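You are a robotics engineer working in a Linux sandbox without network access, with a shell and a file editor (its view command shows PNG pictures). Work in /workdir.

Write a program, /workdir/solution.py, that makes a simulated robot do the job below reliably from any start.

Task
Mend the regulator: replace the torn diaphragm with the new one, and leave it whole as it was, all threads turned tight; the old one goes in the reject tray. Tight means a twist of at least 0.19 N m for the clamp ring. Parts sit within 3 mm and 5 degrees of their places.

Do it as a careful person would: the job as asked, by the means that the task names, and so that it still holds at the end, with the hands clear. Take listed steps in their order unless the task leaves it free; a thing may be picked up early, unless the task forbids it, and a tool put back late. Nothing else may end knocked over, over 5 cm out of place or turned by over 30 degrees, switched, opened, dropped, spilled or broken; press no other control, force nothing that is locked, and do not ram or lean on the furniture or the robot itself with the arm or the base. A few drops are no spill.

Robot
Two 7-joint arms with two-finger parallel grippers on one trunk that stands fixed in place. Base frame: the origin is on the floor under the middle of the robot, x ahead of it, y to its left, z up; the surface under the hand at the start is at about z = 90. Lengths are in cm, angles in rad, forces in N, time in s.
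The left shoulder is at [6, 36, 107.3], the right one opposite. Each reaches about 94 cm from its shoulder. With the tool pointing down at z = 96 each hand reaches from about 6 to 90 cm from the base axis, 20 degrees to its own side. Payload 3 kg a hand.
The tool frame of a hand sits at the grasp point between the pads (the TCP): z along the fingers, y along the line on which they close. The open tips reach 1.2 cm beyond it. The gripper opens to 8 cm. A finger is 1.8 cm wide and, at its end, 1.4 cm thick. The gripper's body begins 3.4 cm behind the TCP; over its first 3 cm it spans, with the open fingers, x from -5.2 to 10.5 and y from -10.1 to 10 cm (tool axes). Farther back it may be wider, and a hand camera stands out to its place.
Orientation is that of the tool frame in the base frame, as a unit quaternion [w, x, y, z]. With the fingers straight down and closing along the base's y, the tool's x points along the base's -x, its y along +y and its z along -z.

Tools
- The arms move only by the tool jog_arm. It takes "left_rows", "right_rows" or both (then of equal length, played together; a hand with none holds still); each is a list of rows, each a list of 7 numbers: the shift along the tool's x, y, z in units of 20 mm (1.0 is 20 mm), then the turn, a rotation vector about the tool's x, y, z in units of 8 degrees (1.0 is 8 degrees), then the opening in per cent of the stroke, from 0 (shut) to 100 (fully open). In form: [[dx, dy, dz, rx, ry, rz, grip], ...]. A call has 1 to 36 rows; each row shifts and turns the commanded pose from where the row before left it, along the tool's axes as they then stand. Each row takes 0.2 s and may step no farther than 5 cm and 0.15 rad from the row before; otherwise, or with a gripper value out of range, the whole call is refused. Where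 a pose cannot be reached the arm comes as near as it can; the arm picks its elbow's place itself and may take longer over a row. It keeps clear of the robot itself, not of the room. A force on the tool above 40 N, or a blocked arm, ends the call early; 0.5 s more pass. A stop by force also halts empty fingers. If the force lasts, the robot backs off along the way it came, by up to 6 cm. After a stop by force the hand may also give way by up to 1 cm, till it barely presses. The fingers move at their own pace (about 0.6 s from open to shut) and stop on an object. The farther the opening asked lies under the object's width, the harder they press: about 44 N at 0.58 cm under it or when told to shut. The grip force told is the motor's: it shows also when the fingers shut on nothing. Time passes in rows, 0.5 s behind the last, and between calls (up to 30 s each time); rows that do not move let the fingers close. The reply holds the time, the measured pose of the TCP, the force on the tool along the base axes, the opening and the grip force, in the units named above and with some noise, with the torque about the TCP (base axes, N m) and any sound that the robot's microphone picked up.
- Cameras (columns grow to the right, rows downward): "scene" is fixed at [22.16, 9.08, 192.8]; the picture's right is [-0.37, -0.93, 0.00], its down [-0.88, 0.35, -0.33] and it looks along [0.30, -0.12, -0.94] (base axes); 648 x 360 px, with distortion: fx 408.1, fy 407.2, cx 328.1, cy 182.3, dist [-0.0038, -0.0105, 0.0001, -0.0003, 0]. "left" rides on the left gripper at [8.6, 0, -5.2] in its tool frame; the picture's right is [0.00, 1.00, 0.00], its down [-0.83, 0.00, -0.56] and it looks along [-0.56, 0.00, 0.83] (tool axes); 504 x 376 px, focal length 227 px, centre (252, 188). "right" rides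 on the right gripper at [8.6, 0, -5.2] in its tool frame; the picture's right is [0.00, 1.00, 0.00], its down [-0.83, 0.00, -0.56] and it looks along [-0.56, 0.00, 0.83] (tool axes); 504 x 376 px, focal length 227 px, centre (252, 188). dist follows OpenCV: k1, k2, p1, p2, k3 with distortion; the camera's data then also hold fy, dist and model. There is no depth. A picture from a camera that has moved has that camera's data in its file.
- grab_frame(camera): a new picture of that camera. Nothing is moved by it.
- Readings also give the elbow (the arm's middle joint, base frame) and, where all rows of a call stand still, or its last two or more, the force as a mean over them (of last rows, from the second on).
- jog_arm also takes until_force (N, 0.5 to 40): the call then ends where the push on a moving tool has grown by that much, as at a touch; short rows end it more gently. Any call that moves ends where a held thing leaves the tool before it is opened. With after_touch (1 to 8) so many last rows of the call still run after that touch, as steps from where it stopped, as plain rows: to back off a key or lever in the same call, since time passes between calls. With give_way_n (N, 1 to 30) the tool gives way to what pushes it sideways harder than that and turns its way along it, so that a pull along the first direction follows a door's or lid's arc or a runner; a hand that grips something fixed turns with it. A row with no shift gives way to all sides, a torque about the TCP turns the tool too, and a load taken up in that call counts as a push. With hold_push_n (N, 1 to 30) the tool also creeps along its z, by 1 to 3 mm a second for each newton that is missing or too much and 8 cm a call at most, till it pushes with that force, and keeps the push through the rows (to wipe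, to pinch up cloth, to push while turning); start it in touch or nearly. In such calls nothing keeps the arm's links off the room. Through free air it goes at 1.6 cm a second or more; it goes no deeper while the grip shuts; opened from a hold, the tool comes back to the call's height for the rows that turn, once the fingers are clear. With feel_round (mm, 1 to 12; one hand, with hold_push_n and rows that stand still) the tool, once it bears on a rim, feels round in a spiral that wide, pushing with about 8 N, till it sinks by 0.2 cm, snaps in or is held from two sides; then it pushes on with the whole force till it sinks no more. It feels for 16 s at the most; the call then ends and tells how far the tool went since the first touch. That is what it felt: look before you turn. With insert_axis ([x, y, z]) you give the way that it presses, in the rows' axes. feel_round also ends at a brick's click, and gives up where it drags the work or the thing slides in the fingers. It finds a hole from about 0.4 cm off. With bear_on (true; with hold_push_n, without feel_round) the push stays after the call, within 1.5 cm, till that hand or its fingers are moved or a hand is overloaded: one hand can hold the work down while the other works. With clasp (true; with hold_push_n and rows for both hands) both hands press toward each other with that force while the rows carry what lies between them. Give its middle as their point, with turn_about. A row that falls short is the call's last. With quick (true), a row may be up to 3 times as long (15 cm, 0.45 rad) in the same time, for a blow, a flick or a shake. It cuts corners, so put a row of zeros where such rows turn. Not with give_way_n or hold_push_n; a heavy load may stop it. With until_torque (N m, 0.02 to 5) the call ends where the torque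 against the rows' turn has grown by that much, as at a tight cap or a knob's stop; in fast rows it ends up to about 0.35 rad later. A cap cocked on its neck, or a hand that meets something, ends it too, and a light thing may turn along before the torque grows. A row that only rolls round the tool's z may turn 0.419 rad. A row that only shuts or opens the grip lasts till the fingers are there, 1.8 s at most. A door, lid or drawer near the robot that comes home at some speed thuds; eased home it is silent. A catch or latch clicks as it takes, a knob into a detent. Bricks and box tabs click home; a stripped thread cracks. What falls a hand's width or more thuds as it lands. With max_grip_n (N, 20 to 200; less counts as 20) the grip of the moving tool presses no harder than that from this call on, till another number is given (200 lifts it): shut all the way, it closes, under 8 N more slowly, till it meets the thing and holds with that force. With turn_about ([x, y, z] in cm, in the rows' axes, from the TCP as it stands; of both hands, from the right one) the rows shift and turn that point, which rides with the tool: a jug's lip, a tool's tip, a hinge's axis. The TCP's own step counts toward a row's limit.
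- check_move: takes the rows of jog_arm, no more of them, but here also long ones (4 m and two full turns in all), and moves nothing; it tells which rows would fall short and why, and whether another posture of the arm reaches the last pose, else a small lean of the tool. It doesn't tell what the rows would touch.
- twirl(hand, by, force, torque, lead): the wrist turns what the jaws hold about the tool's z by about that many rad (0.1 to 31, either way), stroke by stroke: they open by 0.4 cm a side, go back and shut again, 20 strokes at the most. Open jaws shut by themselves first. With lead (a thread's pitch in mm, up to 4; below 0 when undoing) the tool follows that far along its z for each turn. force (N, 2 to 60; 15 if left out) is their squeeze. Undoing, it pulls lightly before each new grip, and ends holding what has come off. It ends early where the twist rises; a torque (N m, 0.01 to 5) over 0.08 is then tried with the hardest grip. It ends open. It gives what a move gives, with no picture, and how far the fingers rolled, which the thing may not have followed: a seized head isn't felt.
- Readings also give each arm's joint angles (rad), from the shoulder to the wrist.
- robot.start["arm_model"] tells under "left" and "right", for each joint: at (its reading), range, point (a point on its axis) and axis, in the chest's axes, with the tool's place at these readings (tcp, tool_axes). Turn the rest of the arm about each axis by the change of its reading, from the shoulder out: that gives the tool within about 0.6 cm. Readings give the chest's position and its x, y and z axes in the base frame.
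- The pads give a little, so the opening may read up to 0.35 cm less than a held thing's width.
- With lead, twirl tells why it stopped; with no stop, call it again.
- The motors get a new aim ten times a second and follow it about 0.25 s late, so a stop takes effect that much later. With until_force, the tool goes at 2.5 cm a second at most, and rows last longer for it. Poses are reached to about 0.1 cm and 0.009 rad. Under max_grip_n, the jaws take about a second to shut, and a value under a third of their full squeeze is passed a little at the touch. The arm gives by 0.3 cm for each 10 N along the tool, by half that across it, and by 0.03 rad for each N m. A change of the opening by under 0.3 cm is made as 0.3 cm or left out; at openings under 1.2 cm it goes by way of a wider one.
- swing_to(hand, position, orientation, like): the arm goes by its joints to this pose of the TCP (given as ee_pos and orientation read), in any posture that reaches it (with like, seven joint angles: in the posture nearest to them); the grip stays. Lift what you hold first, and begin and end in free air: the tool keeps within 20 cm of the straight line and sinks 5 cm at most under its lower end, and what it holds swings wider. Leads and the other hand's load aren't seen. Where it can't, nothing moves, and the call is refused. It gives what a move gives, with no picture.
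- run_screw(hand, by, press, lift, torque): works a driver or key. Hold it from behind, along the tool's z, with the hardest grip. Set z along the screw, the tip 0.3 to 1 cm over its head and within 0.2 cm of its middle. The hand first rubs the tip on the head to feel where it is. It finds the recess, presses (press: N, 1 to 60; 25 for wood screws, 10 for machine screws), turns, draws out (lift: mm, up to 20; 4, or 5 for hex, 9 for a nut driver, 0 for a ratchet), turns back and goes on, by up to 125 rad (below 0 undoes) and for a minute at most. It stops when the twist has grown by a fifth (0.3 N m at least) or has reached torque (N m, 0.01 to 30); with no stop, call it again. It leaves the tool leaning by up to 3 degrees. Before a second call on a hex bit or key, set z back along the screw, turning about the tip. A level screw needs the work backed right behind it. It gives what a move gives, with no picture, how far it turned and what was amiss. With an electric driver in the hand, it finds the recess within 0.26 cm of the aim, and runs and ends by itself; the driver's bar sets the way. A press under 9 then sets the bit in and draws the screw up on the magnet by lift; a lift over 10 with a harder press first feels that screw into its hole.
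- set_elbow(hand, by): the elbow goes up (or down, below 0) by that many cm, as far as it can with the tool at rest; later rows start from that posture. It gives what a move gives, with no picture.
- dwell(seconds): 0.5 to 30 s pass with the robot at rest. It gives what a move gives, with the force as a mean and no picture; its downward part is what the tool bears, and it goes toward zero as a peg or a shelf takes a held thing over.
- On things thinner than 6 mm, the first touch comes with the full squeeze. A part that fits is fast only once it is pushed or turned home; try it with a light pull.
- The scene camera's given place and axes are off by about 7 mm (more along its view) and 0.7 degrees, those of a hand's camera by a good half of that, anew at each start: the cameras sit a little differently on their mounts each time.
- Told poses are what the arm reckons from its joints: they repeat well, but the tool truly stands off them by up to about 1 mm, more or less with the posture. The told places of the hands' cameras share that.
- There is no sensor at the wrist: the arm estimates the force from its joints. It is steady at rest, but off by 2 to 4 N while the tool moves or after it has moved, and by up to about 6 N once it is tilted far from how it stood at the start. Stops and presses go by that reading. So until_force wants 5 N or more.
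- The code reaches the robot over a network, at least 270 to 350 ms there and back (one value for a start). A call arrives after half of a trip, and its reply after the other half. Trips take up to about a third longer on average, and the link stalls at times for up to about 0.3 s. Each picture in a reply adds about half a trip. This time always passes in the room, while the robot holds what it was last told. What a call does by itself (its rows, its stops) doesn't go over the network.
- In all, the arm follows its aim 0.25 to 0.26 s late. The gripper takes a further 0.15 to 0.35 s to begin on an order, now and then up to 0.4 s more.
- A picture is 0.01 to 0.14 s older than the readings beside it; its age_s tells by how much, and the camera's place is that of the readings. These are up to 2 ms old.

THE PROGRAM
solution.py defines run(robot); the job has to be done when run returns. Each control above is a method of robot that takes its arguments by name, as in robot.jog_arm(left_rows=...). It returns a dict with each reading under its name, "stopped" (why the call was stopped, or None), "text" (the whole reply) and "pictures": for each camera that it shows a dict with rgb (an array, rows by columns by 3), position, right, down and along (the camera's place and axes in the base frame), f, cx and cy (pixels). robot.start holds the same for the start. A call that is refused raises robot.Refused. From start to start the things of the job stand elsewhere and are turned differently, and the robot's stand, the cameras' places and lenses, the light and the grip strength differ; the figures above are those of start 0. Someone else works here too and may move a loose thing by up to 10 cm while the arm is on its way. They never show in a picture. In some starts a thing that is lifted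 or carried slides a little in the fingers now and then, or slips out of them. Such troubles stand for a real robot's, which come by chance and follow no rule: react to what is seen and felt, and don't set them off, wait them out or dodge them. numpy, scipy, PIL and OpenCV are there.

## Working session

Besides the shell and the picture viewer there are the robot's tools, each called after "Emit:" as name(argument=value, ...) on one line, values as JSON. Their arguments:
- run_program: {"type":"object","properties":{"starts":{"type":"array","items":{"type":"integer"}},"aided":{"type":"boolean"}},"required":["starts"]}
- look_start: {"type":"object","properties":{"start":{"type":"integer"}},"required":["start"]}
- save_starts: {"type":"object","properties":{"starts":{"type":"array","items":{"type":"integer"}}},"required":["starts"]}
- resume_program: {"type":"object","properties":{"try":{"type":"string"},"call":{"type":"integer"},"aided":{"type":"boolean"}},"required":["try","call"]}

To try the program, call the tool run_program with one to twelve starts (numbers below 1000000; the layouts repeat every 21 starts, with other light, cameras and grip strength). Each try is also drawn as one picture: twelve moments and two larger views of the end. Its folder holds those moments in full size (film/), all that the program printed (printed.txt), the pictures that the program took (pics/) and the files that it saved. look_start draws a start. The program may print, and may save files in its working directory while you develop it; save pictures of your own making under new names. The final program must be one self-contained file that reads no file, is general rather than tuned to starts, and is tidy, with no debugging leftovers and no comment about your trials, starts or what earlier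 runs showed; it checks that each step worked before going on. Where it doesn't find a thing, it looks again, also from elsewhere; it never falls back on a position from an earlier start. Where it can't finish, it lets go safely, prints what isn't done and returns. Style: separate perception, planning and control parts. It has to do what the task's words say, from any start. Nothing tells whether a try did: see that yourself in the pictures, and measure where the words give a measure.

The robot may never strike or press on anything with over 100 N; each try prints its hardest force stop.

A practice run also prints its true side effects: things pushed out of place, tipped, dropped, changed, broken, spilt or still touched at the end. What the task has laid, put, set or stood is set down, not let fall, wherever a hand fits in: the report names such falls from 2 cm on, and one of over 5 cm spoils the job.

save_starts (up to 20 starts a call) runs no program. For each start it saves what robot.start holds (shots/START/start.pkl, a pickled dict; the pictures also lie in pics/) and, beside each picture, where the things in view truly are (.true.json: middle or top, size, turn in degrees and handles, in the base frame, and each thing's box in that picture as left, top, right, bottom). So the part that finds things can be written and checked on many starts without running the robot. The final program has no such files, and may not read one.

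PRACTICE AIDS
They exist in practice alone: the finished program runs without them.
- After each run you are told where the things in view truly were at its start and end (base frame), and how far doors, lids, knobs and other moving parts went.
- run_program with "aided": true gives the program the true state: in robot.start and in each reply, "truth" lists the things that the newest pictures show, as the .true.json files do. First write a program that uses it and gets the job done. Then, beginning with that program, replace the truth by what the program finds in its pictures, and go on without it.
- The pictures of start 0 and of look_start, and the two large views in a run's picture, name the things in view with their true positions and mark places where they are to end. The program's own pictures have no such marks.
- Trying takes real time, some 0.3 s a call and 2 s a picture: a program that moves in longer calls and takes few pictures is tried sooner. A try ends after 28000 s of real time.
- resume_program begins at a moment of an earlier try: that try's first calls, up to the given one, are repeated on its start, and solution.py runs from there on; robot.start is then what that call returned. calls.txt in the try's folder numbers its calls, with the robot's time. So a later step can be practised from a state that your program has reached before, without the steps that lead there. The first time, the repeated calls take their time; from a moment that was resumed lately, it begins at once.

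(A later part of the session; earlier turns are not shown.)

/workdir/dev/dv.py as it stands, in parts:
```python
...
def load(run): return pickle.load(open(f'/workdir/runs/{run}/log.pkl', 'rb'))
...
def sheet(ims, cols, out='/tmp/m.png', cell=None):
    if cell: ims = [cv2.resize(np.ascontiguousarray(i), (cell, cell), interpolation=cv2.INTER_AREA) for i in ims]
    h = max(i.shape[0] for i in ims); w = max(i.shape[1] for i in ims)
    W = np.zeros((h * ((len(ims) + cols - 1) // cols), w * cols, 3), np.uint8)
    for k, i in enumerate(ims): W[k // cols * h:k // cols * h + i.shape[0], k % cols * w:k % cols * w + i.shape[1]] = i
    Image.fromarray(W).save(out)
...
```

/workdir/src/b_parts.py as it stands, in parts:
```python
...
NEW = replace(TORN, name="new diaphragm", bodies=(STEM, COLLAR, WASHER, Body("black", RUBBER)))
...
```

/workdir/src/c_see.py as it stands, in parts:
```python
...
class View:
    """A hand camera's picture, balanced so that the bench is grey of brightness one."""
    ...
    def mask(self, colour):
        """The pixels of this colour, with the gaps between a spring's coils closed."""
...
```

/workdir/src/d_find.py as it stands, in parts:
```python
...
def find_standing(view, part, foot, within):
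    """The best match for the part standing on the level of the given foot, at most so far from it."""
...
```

View /workdir/runs/025_start22/film.png

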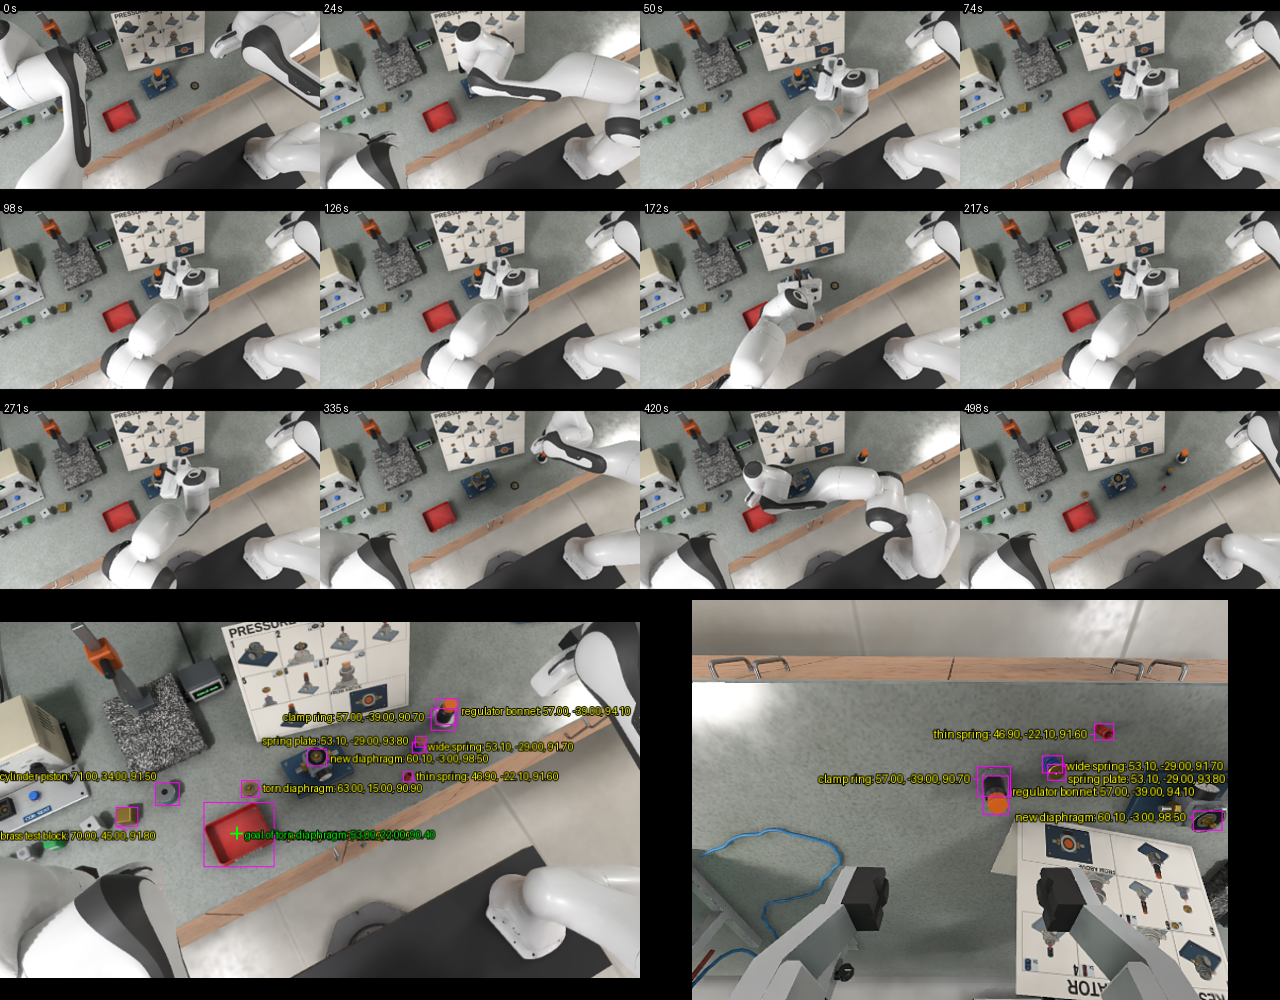

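```bash
cd /workdir && cat >> dev/dv.py <<'EOF'
def view_of(l): return View(l['pic'], l['w'], l['cast'], l['mount'])
EOF
cat > /tmp/v1.py <<'EOF'
import sys; sys.path.insert(0,'/workdir/dev')
from dv import *
l=load('025_start24')[27]; v=view_of(l)
print(find_standing(v,NEW,np.array([67.2,-16.5,90]),11), find_standing(v,NEW,np.array([66.2,-16.5,90]),11))
sheet([l['pic']['rgb'],np.dstack([v.mask('brass')*255,v.mask('grey')*80,v.mask('black')*255]).astype(np.uint8)],2)
EOF
python /tmp/v1.py; grep -h "note" runs/025_start*/trace.txt | grep -v L1.00 | sed 's/.*Sight(\(.*\) P(.* \(9[0-9.]*\) *\] .*L\([0-9.]*\).*/\1 \2 \3/' | awk '{k=$1" "$(NF-1); if(!(k in m)||$NF<m[k])m[k]=$NF} END{for(k in m) print k, m[k]}' | sort | tr '\n' ';'; echo; grep -h "find_in_hand" runs/025_start*/trace.txt | sed 's/.*Sight(\(.*\) P(.*L\([0-9.]*\).*/\1 \2/' | awk '{k=$1; if(!(k in m)||$NF<m[k])m[k]=$NF} END{for(k in m) print k, m[k]}' | tr '\n' ';'; grep -h "look" runs/025_start*/trace.txt | sed 's/.*\] \[//; s/\]//' | awk '{for(i=1;i<=3;i++){a=$i<0?-$i:$i; if(a>m[i])m[i]=a}} END{print m[1],m[2],m[3]}'
```

```text
Sighting(part=Part(name='new diaphragm', bodies=(Body(colour='brass', circles=((0.38, 0.65), (0.38, 1.84), (0.28, 1.94))), Body(colour='brass', circles=((0.93, 0.47), (0.9, 0.6))), Body(colour='steel', circles=((1.4, 0.25), (1.4, 0.4))), Body(colour='black', circles=((2.21, 0.0), (2.21, 0.24)))), height=1.9, radius=2.2, seat=7.6, lead=2.2, grip=2.05, width=0.76, hover=7.5, waist=(0.12, 4.4), reversible=False), pose=Pose(foot=array([ 67.26, -16.55,  90.  ]), axis=array([0., 0., 1.])), likeness=0.43155846822790744) Sighting(part=Part(name='new diaphragm', bodies=(Body(colour='brass', circles=((0.38, 0.65), (0.38, 1.84), (0.28, 1.94))), Body(colour='brass', circles=((0.93, 0.47), (0.9, 0.6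))), Body(colour='steel', circles=((1.4, 0.25), (1.4, 0.4))), Body(colour='black', circles=((2.21, 0.0), (2.21, 0.24)))), height=1.9, radius=2.2, seat=7.6, lead=2.2, grip=2.05, width=0.76, hover=7.5, waist=(0.12, 4.4), reversible=False), pose=Pose(foot=array([ 67.31, -17.35,  90.  ]), axis=array([0., 0., 1.])), likeness=0.20726898558607357)
bonnet 90. 0.92;bonnet 97.8 0.90;new 90. 0.73;new 97.6 0.74;thin 90. 0.90;thin 98.25 0.89;torn 90. 0.86;torn 90.4 0.82;torn 97.6 0.79;wide 90. 0.86;wide 98. 0.85;
new 0.57;torn 0.78;wide 0.78;thin 0.78;bonnet 0.72;0.36 0.36 0.49
```

View /tmp/m.png

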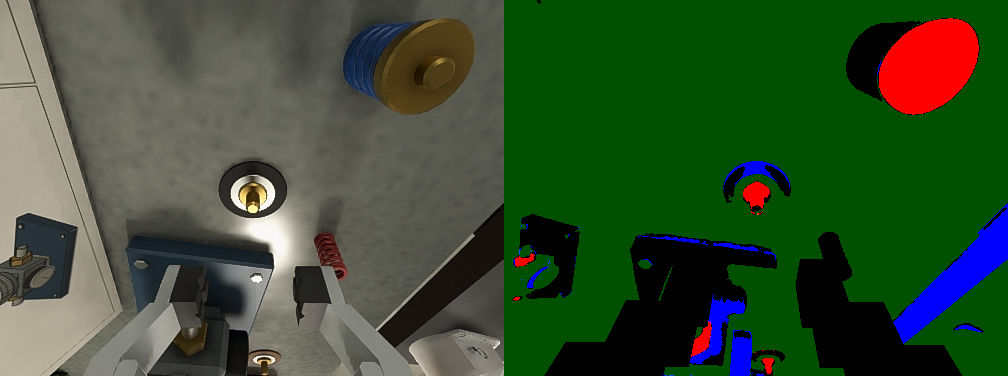

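```bash
cd /workdir && ls && cat build.sh && wc -l src/* && cat src/a_head.py src/b_parts.py
```

```text
build.sh
dev
pics
runs
shots
solution.py
src
start0
#!/bin/bash
cd /workdir
cat src/[a-z]_*.py "$@" > solution.py && python -m pyflakes solution.py 2>/dev/null | head; python -c "import ast;ast.parse(open('/workdir/solution.py').read())" && wc -l solution.py
   97 src/a_head.py
   64 src/b_parts.py
  210 src/c_see.py
  226 src/d_find.py
  301 src/e_plan.py
  438 src/f_control.py
  123 src/g_job.py
 1459 total
"""Replace the torn diaphragm of a pressure regulator.

The left hand turns the clamp ring from the side and takes the old diaphragm to the tray.
The right hand lifts the parts off, sets them on the bench and puts them back.
Lengths are in cm and angles in degrees, in the robot's base frame.
"""
from dataclasses import dataclass, field, replace
from functools import lru_cache
from itertools import combinations, product

import cv2
import numpy as np
from scipy.spatial.transform import Rotation

# ======================================================================================
# Geometry and the things of the job
# ======================================================================================

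BENCH = 90.0
UP = np.array([0.0, 0.0, 1.0])


class Unfinished(Exception):
    """The job cannot go on."""


class Setback(Unfinished):
    """A step went wrong in a way that a new look and a new try may mend."""


def unit(vector):
    return vector / np.linalg.norm(vector)


def turn(axis, degrees):
    return Rotation.from_rotvec(np.radians(degrees) * np.asarray(axis, float)).as_matrix()


def heading(degrees):
    return np.array([np.cos(np.radians(degrees)), np.sin(np.radians(degrees)), 0.0])


def bearing(vector):
    return float(np.degrees(np.arctan2(vector[1], vector[0])))


def angle_between(a, b):
    return float(np.degrees(np.arccos(np.clip(np.dot(a, b), -1.0, 1.0))))


def at_height(point, z):
    return np.array([point[0], point[1], z])


@dataclass
class Pose:
    """Place of a round part: the middle of its foot and the direction of its axis."""
    foot: np.ndarray
    axis: np.ndarray = field(default_factory=UP.copy)

    @property
    def tilt(self):
        return angle_between(self.axis, UP)

    def point(self, height):
        return self.foot + height * self.axis

    def to_tool(self, position, rotation):
        return Pose(rotation.T @ (self.foot - position), rotation.T @ self.axis)

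    def to_base(self, position, rotation):
        return Pose(position + rotation @ self.foot, rotation @ self.axis)


@dataclass(frozen=True)
class Stance:
    """Pose of a tool: pointing down, its camera looking along the azimuth, then swung that way by the tilt."""
    position: np.ndarray
    azimuth: float = 0.0
    tilt: float = 0.0

    @property
    def rotation(self):
        return turn(UP, self.azimuth) @ turn([0, 1, 0], -self.tilt) @ np.diag([-1.0, 1.0, -1.0])

    def at(self, position):
        return replace(self, position=position)

    def raised(self, by):
        return self.at(self.position + by * UP)

    def path_to(self, goal, step, turn_step=7.0):
        """Evenly spaced stances up to the goal."""
        shift, spin, swing = goal.position - self.position, goal.azimuth - self.azimuth, goal.tilt - self.tilt
        count = int(np.ceil(max(np.linalg.norm(shift) / step, np.hypot(spin, swing) / turn_step, 1.0)))
        return [Stance(self.position + share * shift, self.azimuth + share * spin, self.tilt + share * swing)
                for share in np.arange(1, count + 1) / count]


@dataclass(frozen=True, eq=False)
class Body:
    """A convex piece of a round part: its colour and the (radius, height) circles that span it."""
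    colour: str
    circles: tuple

    @property
    def middle(self):
        return (self.circles[0][1] + self.circles[-1][1]) / 2

    def raised(self, by):
        return Body(self.colour, tuple((radius, height + by) for radius, height in self.circles))


@dataclass(frozen=True, eq=False)
class Part:
    name: str
    bodies: tuple   # what the camera sees of it, topmost first; it is sought by the last one
    height: float
    radius: float
    seat: float     # height of its foot over the bench when it is in the regulator
    lead: float     # how far over the seat it is still clear of what it goes over or into
    grip: float     # height of the grasp point over its foot
    width: float    # the jaws' opening when they hold it there
    hover: float    # height over its foot from which the hand looks at it
    waist: tuple    # (height, width) at which it is taken when it has fallen over
    reversible: bool = False


STEM = Body("brass", ((0.38, 0.65), (0.38, 1.84), (0.28, 1.94)))
COLLAR = Body("brass", ((0.93, 0.47), (0.9, 0.6)))
WASHER = Body("steel", ((1.4, 0.25), (1.4, 0.4)))
RUBBER = ((2.21, 0.0), (2.21, 0.24))
KNOB = Body("orange", ((1.595, 6.64), (1.57, 8.3)))
PIN = Body("brass", ((0.42, 1.45), (0.42, 2.0), (0.32, 2.1)))
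DISC = Body("brass", ((1.37, 0.69), (1.37, 1.35), (1.27, 1.45)))
WIDE_COILS = Body("blue", ((1.22, -0.08), (1.34, 0.04), (1.34, 3.33), (1.22, 3.45)))
THIN_COILS = Body("red", ((0.67, -0.04), (0.75, 0.04), (0.75, 3.1), (0.67, 3.18)))

BONNET = Part("bonnet", (KNOB,), height=8.3, radius=3.0, seat=7.8, lead=6.1,
              grip=5.35, width=3.72, hover=12.5, waist=(4.6, 3.72))
PLATE = Part("spring plate", (PIN, DISC), height=2.1, radius=1.37, seat=10.8, lead=1.8,
             grip=1.8, width=2.72, hover=6.5, waist=(1.07, 2.72))
WIDE = Part("wide spring", (WIDE_COILS,), height=3.4, radius=1.35, seat=8.0, lead=4.2,
            grip=1.9, width=2.68, hover=8.0, waist=(2.4, 2.68), reversible=True)
THIN = Part("thin spring", (THIN_COILS,), height=3.1, radius=0.75, seat=8.25, lead=2.2,
            grip=1.8, width=1.52, hover=7.5, waist=(2.2, 1.52), reversible=True)
TORN = Part("torn diaphragm", (STEM, COLLAR, WASHER, Body("brown", RUBBER)), height=1.9, radius=2.2, seat=7.6,
            lead=2.2, grip=2.05, width=0.76, hover=7.5, waist=(0.12, 4.4))
NEW = replace(TORN, name="new diaphragm", bodies=(STEM, COLLAR, WASHER, Body("black", RUBBER)))

# The plate may stay on the wide spring and be carried with it.
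PLATE_RISE = PLATE.seat - WIDE.seat
CAPPED = replace(WIDE, bodies=(PIN.raised(PLATE_RISE), DISC.raised(PLATE_RISE), WIDE_COILS),
                 height=PLATE_RISE + PLATE.height)

# Half depth, half width and height of the things that stay where they are.
BASE = np.array([5.5, 7.5, 1.2])
TRAY = np.array([5.5, 7.0, 3.0])
TRAY_FLOOR = 0.4
LEAFLET = np.array([9.65, 21.0, 26.5])
REGULATOR = (BASE, (1.2, 6.0, 6.2), (5.2, 2.1, 7.2), (3.0, 3.0, 7.2), (2.2, 2.2, 8.35))   # base, pipes, gauge, body, cup
```

```bash
cd /workdir && cat src/c_see.py src/d_find.py
```

```text
# ======================================================================================
# Perception
# ======================================================================================

CAMERA_PLACE = np.array([8.65, 0.0, -5.2])
CAMERA_AXES = np.array([[0.0, -0.8268, -0.5625], [1.0, 0.0, 0.0], [0.0, -0.5625, 0.8268]])

# Weights on red, green and blue under which each colour stands out from what is around it.
CONTRAST = {
    "orange": (1.0, 0.0, -1.0),
    "brass": (0.7, 0.3, -1.0),
    "red": (1.0, -1.0, 0.0),
    "blue": (-1.0, 0.0, 1.0),
    "brown": (0.0, -0.3, -0.7),
    "black": (-0.33, -0.33, -0.33),
    "steel": (0.0, 0.2, 0.5),
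}

# Ranges of hue, saturation and brightness.
SHADES = {
    "orange": ((11, 29), (0.6, 1.0), (0.6, 9.0)),
    "brass": ((33, 60), (0.36, 1.0), (0.3, 9.0)),
    "red": ((-16, 11), (0.42, 1.0), (0.2, 9.0)),
    "blue": ((217, 250), (0.5, 1.0), (0.2, 9.0)),
    "navy": ((198, 222), (0.28, 0.65), (0.25, 1.1)),
    "brown": ((12, 35), (0.24, 0.62), (0.22, 1.4)),
    "black": ((-60, 300), (0.0, 0.4), (0.0, 0.42)),
    "white": ((-60, 300), (0.0, 0.22), (1.28, 9.0)),
    "grey": ((-60, 300), (0.0, 0.2), (0.5, 9.0)),
}


class View:
    """A hand camera's picture, balanced so that the bench is grey of brightness one."""

    def __init__(self, picture, opening, cast, mount):
        rgb = cv2.GaussianBlur(picture["rgb"].astype(np.float32), (0, 0), 0.6) / cast
        self.rgb = (rgb / np.median(rgb)).astype(np.float32)
        self.hsv = cv2.cvtColor(self.rgb, cv2.COLOR_RGB2HSV)
        self.hsv[..., 0] = (self.hsv[..., 0] + 60) % 360 - 60
        self.focal, self.centre = picture["f"], np.array([picture["cx"], picture["cy"]]) - 0.5
        self.opening = opening
        self.told_place = np.array(picture["position"], float)
        self.told_axes = np.column_stack([picture[name] for name in ("right", "down", "along")])
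        self.tool_rotation = self.told_axes @ CAMERA_AXES.T
        self.tool_position = self.told_place - self.tool_rotation @ CAMERA_PLACE
        self.remount(mount)
        self.masks = {}
        self.fingers = np.zeros(rgb.shape[:2], np.uint8)
        for box in finger_boxes(opening):
            self.paint(self.fingers, self.tool_position + np.array(list(product(*box.T))) @ self.tool_rotation.T)

    def remount(self, mount):
        """Correct the told camera pose by a shift and a turn (degrees) in the camera's axes."""
        self.place = self.told_place + self.told_axes @ mount[:3]
        self.axes = self.told_axes @ Rotation.from_rotvec(np.radians(mount[3:])).as_matrix()

    def project(self, points):
        local = (points - self.place) @ self.axes
        return self.centre + self.focal * local[..., :2] / np.maximum(local[..., 2:], 0.5)

    def on_level(self, pixels, z):
        """Where the rays through these pixels meet the height z."""
        flat = (np.asarray(pixels, float) - self.centre) / self.focal
        rays = np.concatenate([flat, np.ones_like(flat[..., :1])], axis=-1) @ self.axes.T
        return self.place + rays * (z - self.place[2]) / np.minimum(rays[..., 2:], -1e-3)

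    def shows(self, points):
        """Which points lie in the picture and are not behind a finger."""
        pixels = self.project(points)
        seen = np.all((pixels > 2) & (pixels < np.array(self.rgb.shape[1::-1]) - 3), axis=-1)
        eye = (self.place - self.tool_position) @ self.tool_rotation
        rays = (points - self.place) @ self.tool_rotation + 1e-9
        for low, high in finger_boxes(self.opening):
            first, second = (low - eye) / rays, (high - eye) / rays
            enter, leave = np.minimum(first, second).max(axis=-1), np.maximum(first, second).min(axis=-1)
            seen &= ~((enter < leave) & (enter < 1.0))
        return seen

    def contrast(self, colour):
        return self.rgb @ np.array(CONTRAST[colour], np.float32)

    def mask(self, colour):
        """The pixels of this colour, with the gaps between a spring's coils closed."""
        if colour not in self.masks:
            low, high = np.array(SHADES[colour]).T
            mask = np.all((self.hsv >= low) & (self.hsv <= high), axis=-1).astype(np.uint8)
            kernel = cv2.getStructuringElement(cv2.MORPH_ELLIPSE, (7, 7) if colour in ("red", "blue") else (3, 3))
            self.masks[colour] = cv2.morphologyEx(mask, cv2.MORPH_CLOSE, kernel) * (self.fingers == 0)
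        return self.masks[colour]

    def patches(self, colour):
        """The convex outlines of the patches of this colour, largest patch first."""
        found = cv2.findContours(self.mask(colour), cv2.RETR_EXTERNAL, cv2.CHAIN_APPROX_SIMPLE)[0]
        found = sorted((patch for patch in found if cv2.contourArea(patch) > 15), key=cv2.contourArea, reverse=True)
        return [cv2.convexHull(patch)[:, 0].astype(np.float32) for patch in found]

    def paint(self, image, points, value=1):
        """Fill the hull of the points, as seen from here, into the image."""
        corners = np.round(np.clip(self.project(points), -2000, 2000) * 16).astype(np.int32)
        cv2.fillConvexPoly(image, cv2.convexHull(corners), value, shift=4)
        return image


def finger_boxes(opening):
    """The two fingers as boxes in the tool frame: a pad and a stem that slants outward."""
    boxes = []
    for low, high, inner, outer in ((-0.6, 1.2, 0.0, 1.4), (-1.9, -0.6, 0.4, 2.6), (-3.4, -1.9, 1.2, 3.8)):
        inner, outer = inner + opening / 2, outer + opening / 2
        boxes += [((-0.9, inner, low), (0.9, outer, high)), ((-0.9, -outer, low), (0.9, -inner, high))]
    return np.array(boxes)


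def sample(image, pixels):
    pixels = pixels.astype(np.float32).reshape(-1, pixels.shape[-2], 2)
    return cv2.remap(image, pixels, None, cv2.INTER_LINEAR, borderMode=cv2.BORDER_REPLICATE)


def frame_of(pose):
    """The smallest turn that takes the upward direction to the part's axis."""
    hinge = np.cross(UP, pose.axis)
    return turn(unit(hinge + [1e-9, 0.0, 0.0]), pose.tilt)


@lru_cache(maxsize=None)
def surface(body):
    around = np.linspace(0, 2 * np.pi, 48, endpoint=False)
    return np.vstack([np.column_stack([r * np.cos(around), r * np.sin(around), np.full(48, h)])
                      for r, h in body.circles])


def front_to_back(view, part, pose):
    over = (view.place - pose.point(part.bodies[-1].middle)) @ pose.axis > 0
    return part.bodies if over else part.bodies[::-1]


def outlines(view, part, pose):
    """Per body: points of its visible outline in the part's frame, their pixels and outward normals."""
    frame, covers, result = frame_of(pose), [], []
    for body in front_to_back(view, part, pose):
        local = surface(body)
        pixels = view.project(pose.foot + local @ frame.T)
        hull = cv2.convexHull(pixels.astype(np.float32), returnPoints=False).ravel()
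        hull = np.append(hull, hull[0])
        run = np.append(0, np.cumsum(np.linalg.norm(np.diff(pixels[hull], axis=0), axis=1)))
        marks = np.linspace(0, run[-1], int(np.clip(run[-1] / 2.5, 16, 120)), endpoint=False)
        points = np.column_stack([np.interp(marks, run, local[hull, i]) for i in range(3)])
        world = pose.foot + points @ frame.T
        edge = view.project(world)
        along = np.roll(edge, -1, axis=0) - np.roll(edge, 1, axis=0)
        normals = along[:, ::-1] * [1, -1] / (np.linalg.norm(along, axis=1, keepdims=True) + 1e-9)
        keep = view.shows(world)
        for cover in covers:
            keep &= np.array([cv2.pointPolygonTest(cover, (float(u), float(v)), True) < -1.5 for u, v in edge])
        covers.append(pixels[hull].astype(np.float32))
        if keep.any():
            result.append((body, points[keep], edge[keep], normals[keep]))
    return result


def find_edges(image, pixels, normals, reach):
    """Along each normal, the offset of the steepest fall of the image and how steep it is."""
    offsets = np.arange(-reach - 1.0, reach + 1.01, 0.5)
    profile = sample(image, pixels[:, None] + offsets[:, None] * normals[:, None])
    fall = profile[:, :-2] - profile[:, 2:]
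    offsets = offsets[1:-1]
    best = 1 + np.argmax(fall[:, 1:-1] * (1 - 0.4 * (offsets[1:-1] / reach) ** 2), axis=1)
    before, peak, after = (fall[np.arange(len(best)), best + i] for i in (-1, 0, 1))
    between = np.clip(0.5 * (after - before) / np.maximum(2 * peak - before - after, 1e-6), -1, 1)
    return offsets[best] + 0.5 * between, peak


def fit_outlines(arrange, spread, reaches=(6, 3, 2, 1.5)):
    """Fit parameters so that the outlines of parts meet the edges in the pictures.

    arrange(parameters) yields (view, part, pose); spread is how far each parameter may stray from zero.
    Returns the parameters and the share of the outline that an edge supports.
    """
    values, support = np.zeros(len(spread)), 0.0
    for reach in reaches:
        matches = []
        for index, (view, part, pose) in enumerate(arrange(values)):
            for body, points, pixels, normals in outlines(view, part, pose):
                offsets, steep = find_edges(view.contrast(body.colour), pixels, normals, reach)
                weight = np.clip((steep - 0.015) / 0.06, 0.0, 1.0)
                matches.append((index, points, normals, pixels + offsets[:, None] * normals, weight))
        if not matches:
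            return values, 0.0

        def misses(trial):
            placed = {i: (view, pose.foot, frame_of(pose)) for i, (view, _, pose) in enumerate(arrange(trial))}
            gaps = []
            for i, points, normals, edges, _ in matches:
                view, foot, frame = placed[i]
                gaps.append(np.sum((view.project(foot + points @ frame.T) - edges) * normals, axis=1))
            return np.concatenate(gaps)

        weights = np.concatenate([match[-1] for match in matches])
        slopes = np.column_stack([(misses(values + 1e-3 * step) - misses(values)) / 1e-3 for step in np.eye(len(values))])
        gaps, change = misses(values), np.zeros(len(values))
        for _ in range(8):
            trust = weights / (1 + ((gaps + slopes @ change) / (0.3 * reach)) ** 2)
            prior = 1.0 / np.square(spread)
            normal = (slopes.T * trust) @ slopes + np.diag(prior)
            change = -np.linalg.solve(normal, (slopes.T * trust) @ gaps + prior * values)
        values = values + change
        support = float(np.mean(weights * (np.abs(misses(values)) < 1.0)))
    return values, support


@dataclass
class Sighting:
    part: Part
    pose: Pose
    likeness: float


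def centre_of(outline):
    moments = cv2.moments(outline)
    return np.array([moments["m10"], moments["m01"]]) / max(moments["m00"], 1e-6)


def regions(view, part, pose):
    """Per colour, the pixels in which the part would show it."""
    colours = list(dict.fromkeys(body.colour for body in part.bodies))
    labels, frame = np.zeros_like(view.fingers), frame_of(pose)
    for body in front_to_back(view, part, pose)[::-1]:
        view.paint(labels, pose.foot + surface(body) @ frame.T, 1 + colours.index(body.colour))
    labels[view.fingers > 0] = 0
    return labels, colours


def likeness(view, part, pose):
    """From 0 to 1: how well the picture's colours fill the part's shape there and end with it."""
    labels, colours = regions(view, part, pose)
    left, top, width, height = cv2.boundingRect(labels)
    if width * height < 20:
        return 0.0
    rim = 2 + min(width, height) // 6
    window = np.s_[max(top - rim, 0):top + height + rim, max(left - rim, 0):left + width + rim]
    labels = labels[window]
    near = cv2.dilate(labels, cv2.getStructuringElement(cv2.MORPH_ELLIPSE, (2 * rim + 1, 2 * rim + 1))) > 0
    shares, weights = [], []
    for index, colour in enumerate(colours, 1):
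        if colour in SHADES:
            due, seen = labels == index, near & (view.mask(colour)[window] > 0)
            shares.append(np.sum(due & seen) / max(np.sum(due | seen), 1))
            weights.append(np.sqrt(np.sum(due | seen)) + 1e-6)
    return float(np.average(shares, weights=weights))


def candidates(view, part, level):
    """Pixels in the middle of patches that have the part's colour and about its size."""
    body = part.bodies[-1]
    for outline in view.patches(body.colour):
        pixel = centre_of(outline)
        upright = view.on_level(pixel, level + body.middle) - body.middle * UP + surface(body)
        due = cv2.contourArea(cv2.convexHull(view.project(upright).astype(np.float32)))
        if 0.25 * due < cv2.contourArea(outline) < 3.0 * due:
            yield pixel


def find_standing(view, part, foot, within):
    """The best match for the part standing on the level of the given foot, at most so far from it."""
    body, guesses = part.bodies[-1], [foot]
    for pixel in candidates(view, part, foot[2]):
        target = view.on_level(pixel, foot[2] + body.middle)
        guess = target - body.middle * UP
        labels, colours = regions(view, part, Pose(guess))
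        shown = cv2.findNonZero((labels == 1 + colours.index(body.colour)).astype(np.uint8))
        if shown is not None and len(shown) > 15 and np.linalg.norm(guess - foot) < within + 1.0:
            guesses.append(guess + target - view.on_level(centre_of(cv2.convexHull(shown)), target[2]))
    guess = max(guesses, key=lambda at: likeness(view, part, Pose(at)))
    shift, _ = fit_outlines(lambda xy: [(view, part, Pose(guess + [*xy, 0.0]))], [0.5, 0.5])
    pose = Pose(guess + [*shift, 0.0])
    return Sighting(part, pose, likeness(view, part, pose))


def find_in_hand(view, part, hold):
    """The held part's pose in the tool frame, free to have slid along its axis and swung between the pads."""
    def slid(values):
        swing = turn([0, 1, 0], values[2])
        return Pose(swing @ hold.point(values[0]) + [0.0, values[1], 0.0], swing @ hold.axis)

    def seen(values):
        return view, part, slid(values).to_base(view.tool_position, view.tool_rotation)

    drop = max(np.arange(-2.0, 0.5, 0.1), key=lambda by: likeness(*seen([by, 0.0, 0.0])) - 0.03 * abs(by))
    first = np.array([drop, 0.0, 0.0])
    values = first + fit_outlines(lambda change: [seen(first + change)], [0.3, 0.1, 1.0])[0]
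    return Sighting(part, slid(values), likeness(*seen(values)))


def crossings(views, part):
    """Points at which at least two of the pictures agree on a patch of the part's colour."""
    levels = BENCH + np.arange(0.0, 18.0, 0.2)
    patches = [(view, np.array(list(candidates(view, part, BENCH)))) for view in views]
    points = []
    for (first, pixels), (second, others) in combinations([pair for pair in patches if len(pair[1])], 2):
        for pixel in pixels:
            ray = np.array([first.on_level(pixel, z) for z in levels])
            gaps = np.linalg.norm(second.project(ray)[:, None] - others, axis=2).min(axis=1)
            point = ray[np.argmin(gaps)]
            if gaps.min() < 9.0 and all(np.linalg.norm(point - known) > 0.4 for known in points):
                points.append(point)
    return points


def find_lying(views, part, wanted):
    """The best match for the part in any attitude, at a point that wanted(point) accepts."""
    middle = part.bodies[-1].middle
    axes = [UP, -UP] + [turn(heading(azimuth), tilt) @ UP for tilt in (35, 62, 90, 118, 145)
                        for azimuth in range(0, 360, 24)]

    def rate(pose):
        return Sighting(part, pose, float(np.mean(sorted(likeness(view, part, pose) for view in views)[-2:])))

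    def refine(pose):
        def moved(values):
            axis = frame_of(pose) @ unit(np.array([*np.radians(values[3:]), 1.0]))
            return Pose(pose.point(middle) + values[:3] - middle * axis, axis)
        return moved(fit_outlines(lambda values: [(view, part, moved(values)) for view in views],
                                  [0.5, 0.5, 0.5, 15.0, 15.0], (6, 4, 3, 2, 1.5))[0])

    rough = [rate(Pose(point - middle * axis, axis)) for point in crossings(views, part) if wanted(point) for axis in axes]
    rough.sort(key=lambda sighting: -sighting.likeness)
    return max((rate(refine(sighting.pose)) for sighting in rough[:5]), key=lambda s: s.likeness, default=None)


@dataclass
class Box:
    """A thing with a rectangular footprint: its middle on the bench and the bearing of its shorter sides."""
    centre: np.ndarray
    azimuth: float


def whole(view, outline):
    return outline.min() > 1 and np.all(outline.max(axis=0) < np.array(view.fingers.shape[::-1]) - 2)


def find_knob(views):
    """The foot of the bonnet in the regulator, from the orange knob on it."""
    level = BENCH + BONNET.seat
    found = [find_standing(view, BONNET, view.on_level(pixel, level + KNOB.middle) - KNOB.middle * UP, 1.0)
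             for view in views for pixel in candidates(view, BONNET, level)]
    found = [sighting for sighting in found if sighting.likeness > 0.7 and has_base(views, sighting.pose.foot)]
    return max(found, key=lambda sighting: sighting.likeness).pose.foot if found else None


def base_pixels(view, point):
    """The navy pixels of the regulator's base plate, as places around the given point."""
    rows, columns = np.nonzero(cv2.erode(view.mask("navy"), np.ones((2, 2), np.uint8)))
    places = view.on_level(np.column_stack([columns, rows]), BENCH + BASE[2]) - point
    return places[np.linalg.norm(places[:, :2], axis=1) < np.hypot(*BASE[:2]) + 0.5, :2]


def has_base(views, point):
    return any(len(base_pixels(view, point)) > 300 for view in views)


def find_base(views, axis):
    places = np.vstack([base_pixels(view, axis) for view in views])

    def covered(azimuth):
        return np.sum(np.all(np.abs(places @ turn(UP, azimuth)[:2, :2]) < BASE[:2], axis=1))

    azimuths = np.arange(-90, 90, 2)
    counts = np.array([covered(azimuth) for azimuth in azimuths], float)
    return Box(axis, float(azimuths[np.argmax(counts)]))


def find_tray(views):
    for view in views:
        for outline in view.patches("red")[:3]:
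            rim = view.on_level(outline, BENCH + TRAY[2])[:, :2].astype(np.float32)
            centre, sides, angle = cv2.minAreaRect(rim)
            if whole(view, outline) and np.all(np.abs(np.sort(sides) - 2 * TRAY[:2]) < 3.0):
                return Box(at_height(centre, BENCH), angle + 90.0 * (sides[0] > sides[1]))
    return None


def leaflet_front(across, up):
    """Points of the leaflet's leaning front, in its own frame; up runs from 0 at the foot to 1 at the top."""
    return np.array([(-LEAFLET[0] * (1 - s), y, LEAFLET[2] * s) for y in across for s in up])


def find_leaflet(views, axis):
    """The leaflet behind the regulator: white on its front and not white just around it."""
    half = LEAFLET[1]
    across, up = np.linspace(1 - half, half - 1, 11), np.linspace(0.03, 0.7, 6)
    inside = np.vstack([leaflet_front(across, up), leaflet_front(across, [0.03])])
    around = np.vstack([leaflet_front([-half - 1, half + 1], up), leaflet_front(across, [-0.03])])

    def white(points):
        shares = []
        for view in views:
            pixels = view.project(points)
            seen = cv2.remap((view.fingers == 0).astype(np.uint8), pixels.astype(np.float32), None, cv2.INTER_NEAREST)
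            shares.append([(sample(view.mask("white"), pixels) * seen).sum(axis=1), seen.sum(axis=1)])
        hits, counts = np.sum(shares, axis=0)
        return hits / (counts + 5.0)

    def best(middle, xs, ys, azimuths):
        centres, rated = middle + np.array(list(product(xs, ys, [0.0])))[:, None], []
        for azimuth in azimuths:
            spin = turn(UP, azimuth).T
            scores = white(centres + inside @ spin) - white(centres + around @ spin)
            rated.append((scores.max(), Box(centres[np.argmax(scores), 0], azimuth)))
        return max(rated, key=lambda item: item[0])

    _, rough = best(axis, np.arange(10, 36, 1.5), np.arange(-44, 45, 2.0), range(-30, 31, 5))
    steps = np.arange(-4, 5)
    score, fine = best(rough.centre, 0.4 * steps, 0.5 * steps, rough.azimuth + steps)
    return fine if score > 0.45 else None


def is_bare(views, spot, radius):
    """Whether one of the pictures shows nothing but the bench there."""
    rim = spot + radius * np.array([heading(azimuth) for azimuth in range(0, 360, 30)])
    for view in views:
        if view.shows(rim).all() and view.mask("grey")[view.paint(np.zeros_like(view.fingers), rim) > 0].mean() > 0.93:
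            return True
    return False


def calibrate(views, foot):
    """Fit a hand camera's true mounting, and the regulator's axis, to its pictures of the knob."""
    def arrange(values):
        for view in views:
            view.remount(values[2:])
            yield view, BONNET, Pose(foot + [*values[:2], 0.0])

    values, support = fit_outlines(arrange, [1.0, 1.0, 0.4, 0.4, 1.0, 0.5, 0.5, 0.5], (40, 25, 12, 6, 3, 2, 1.5))
    return foot + [*values[:2], 0.0], values[2:], support
```

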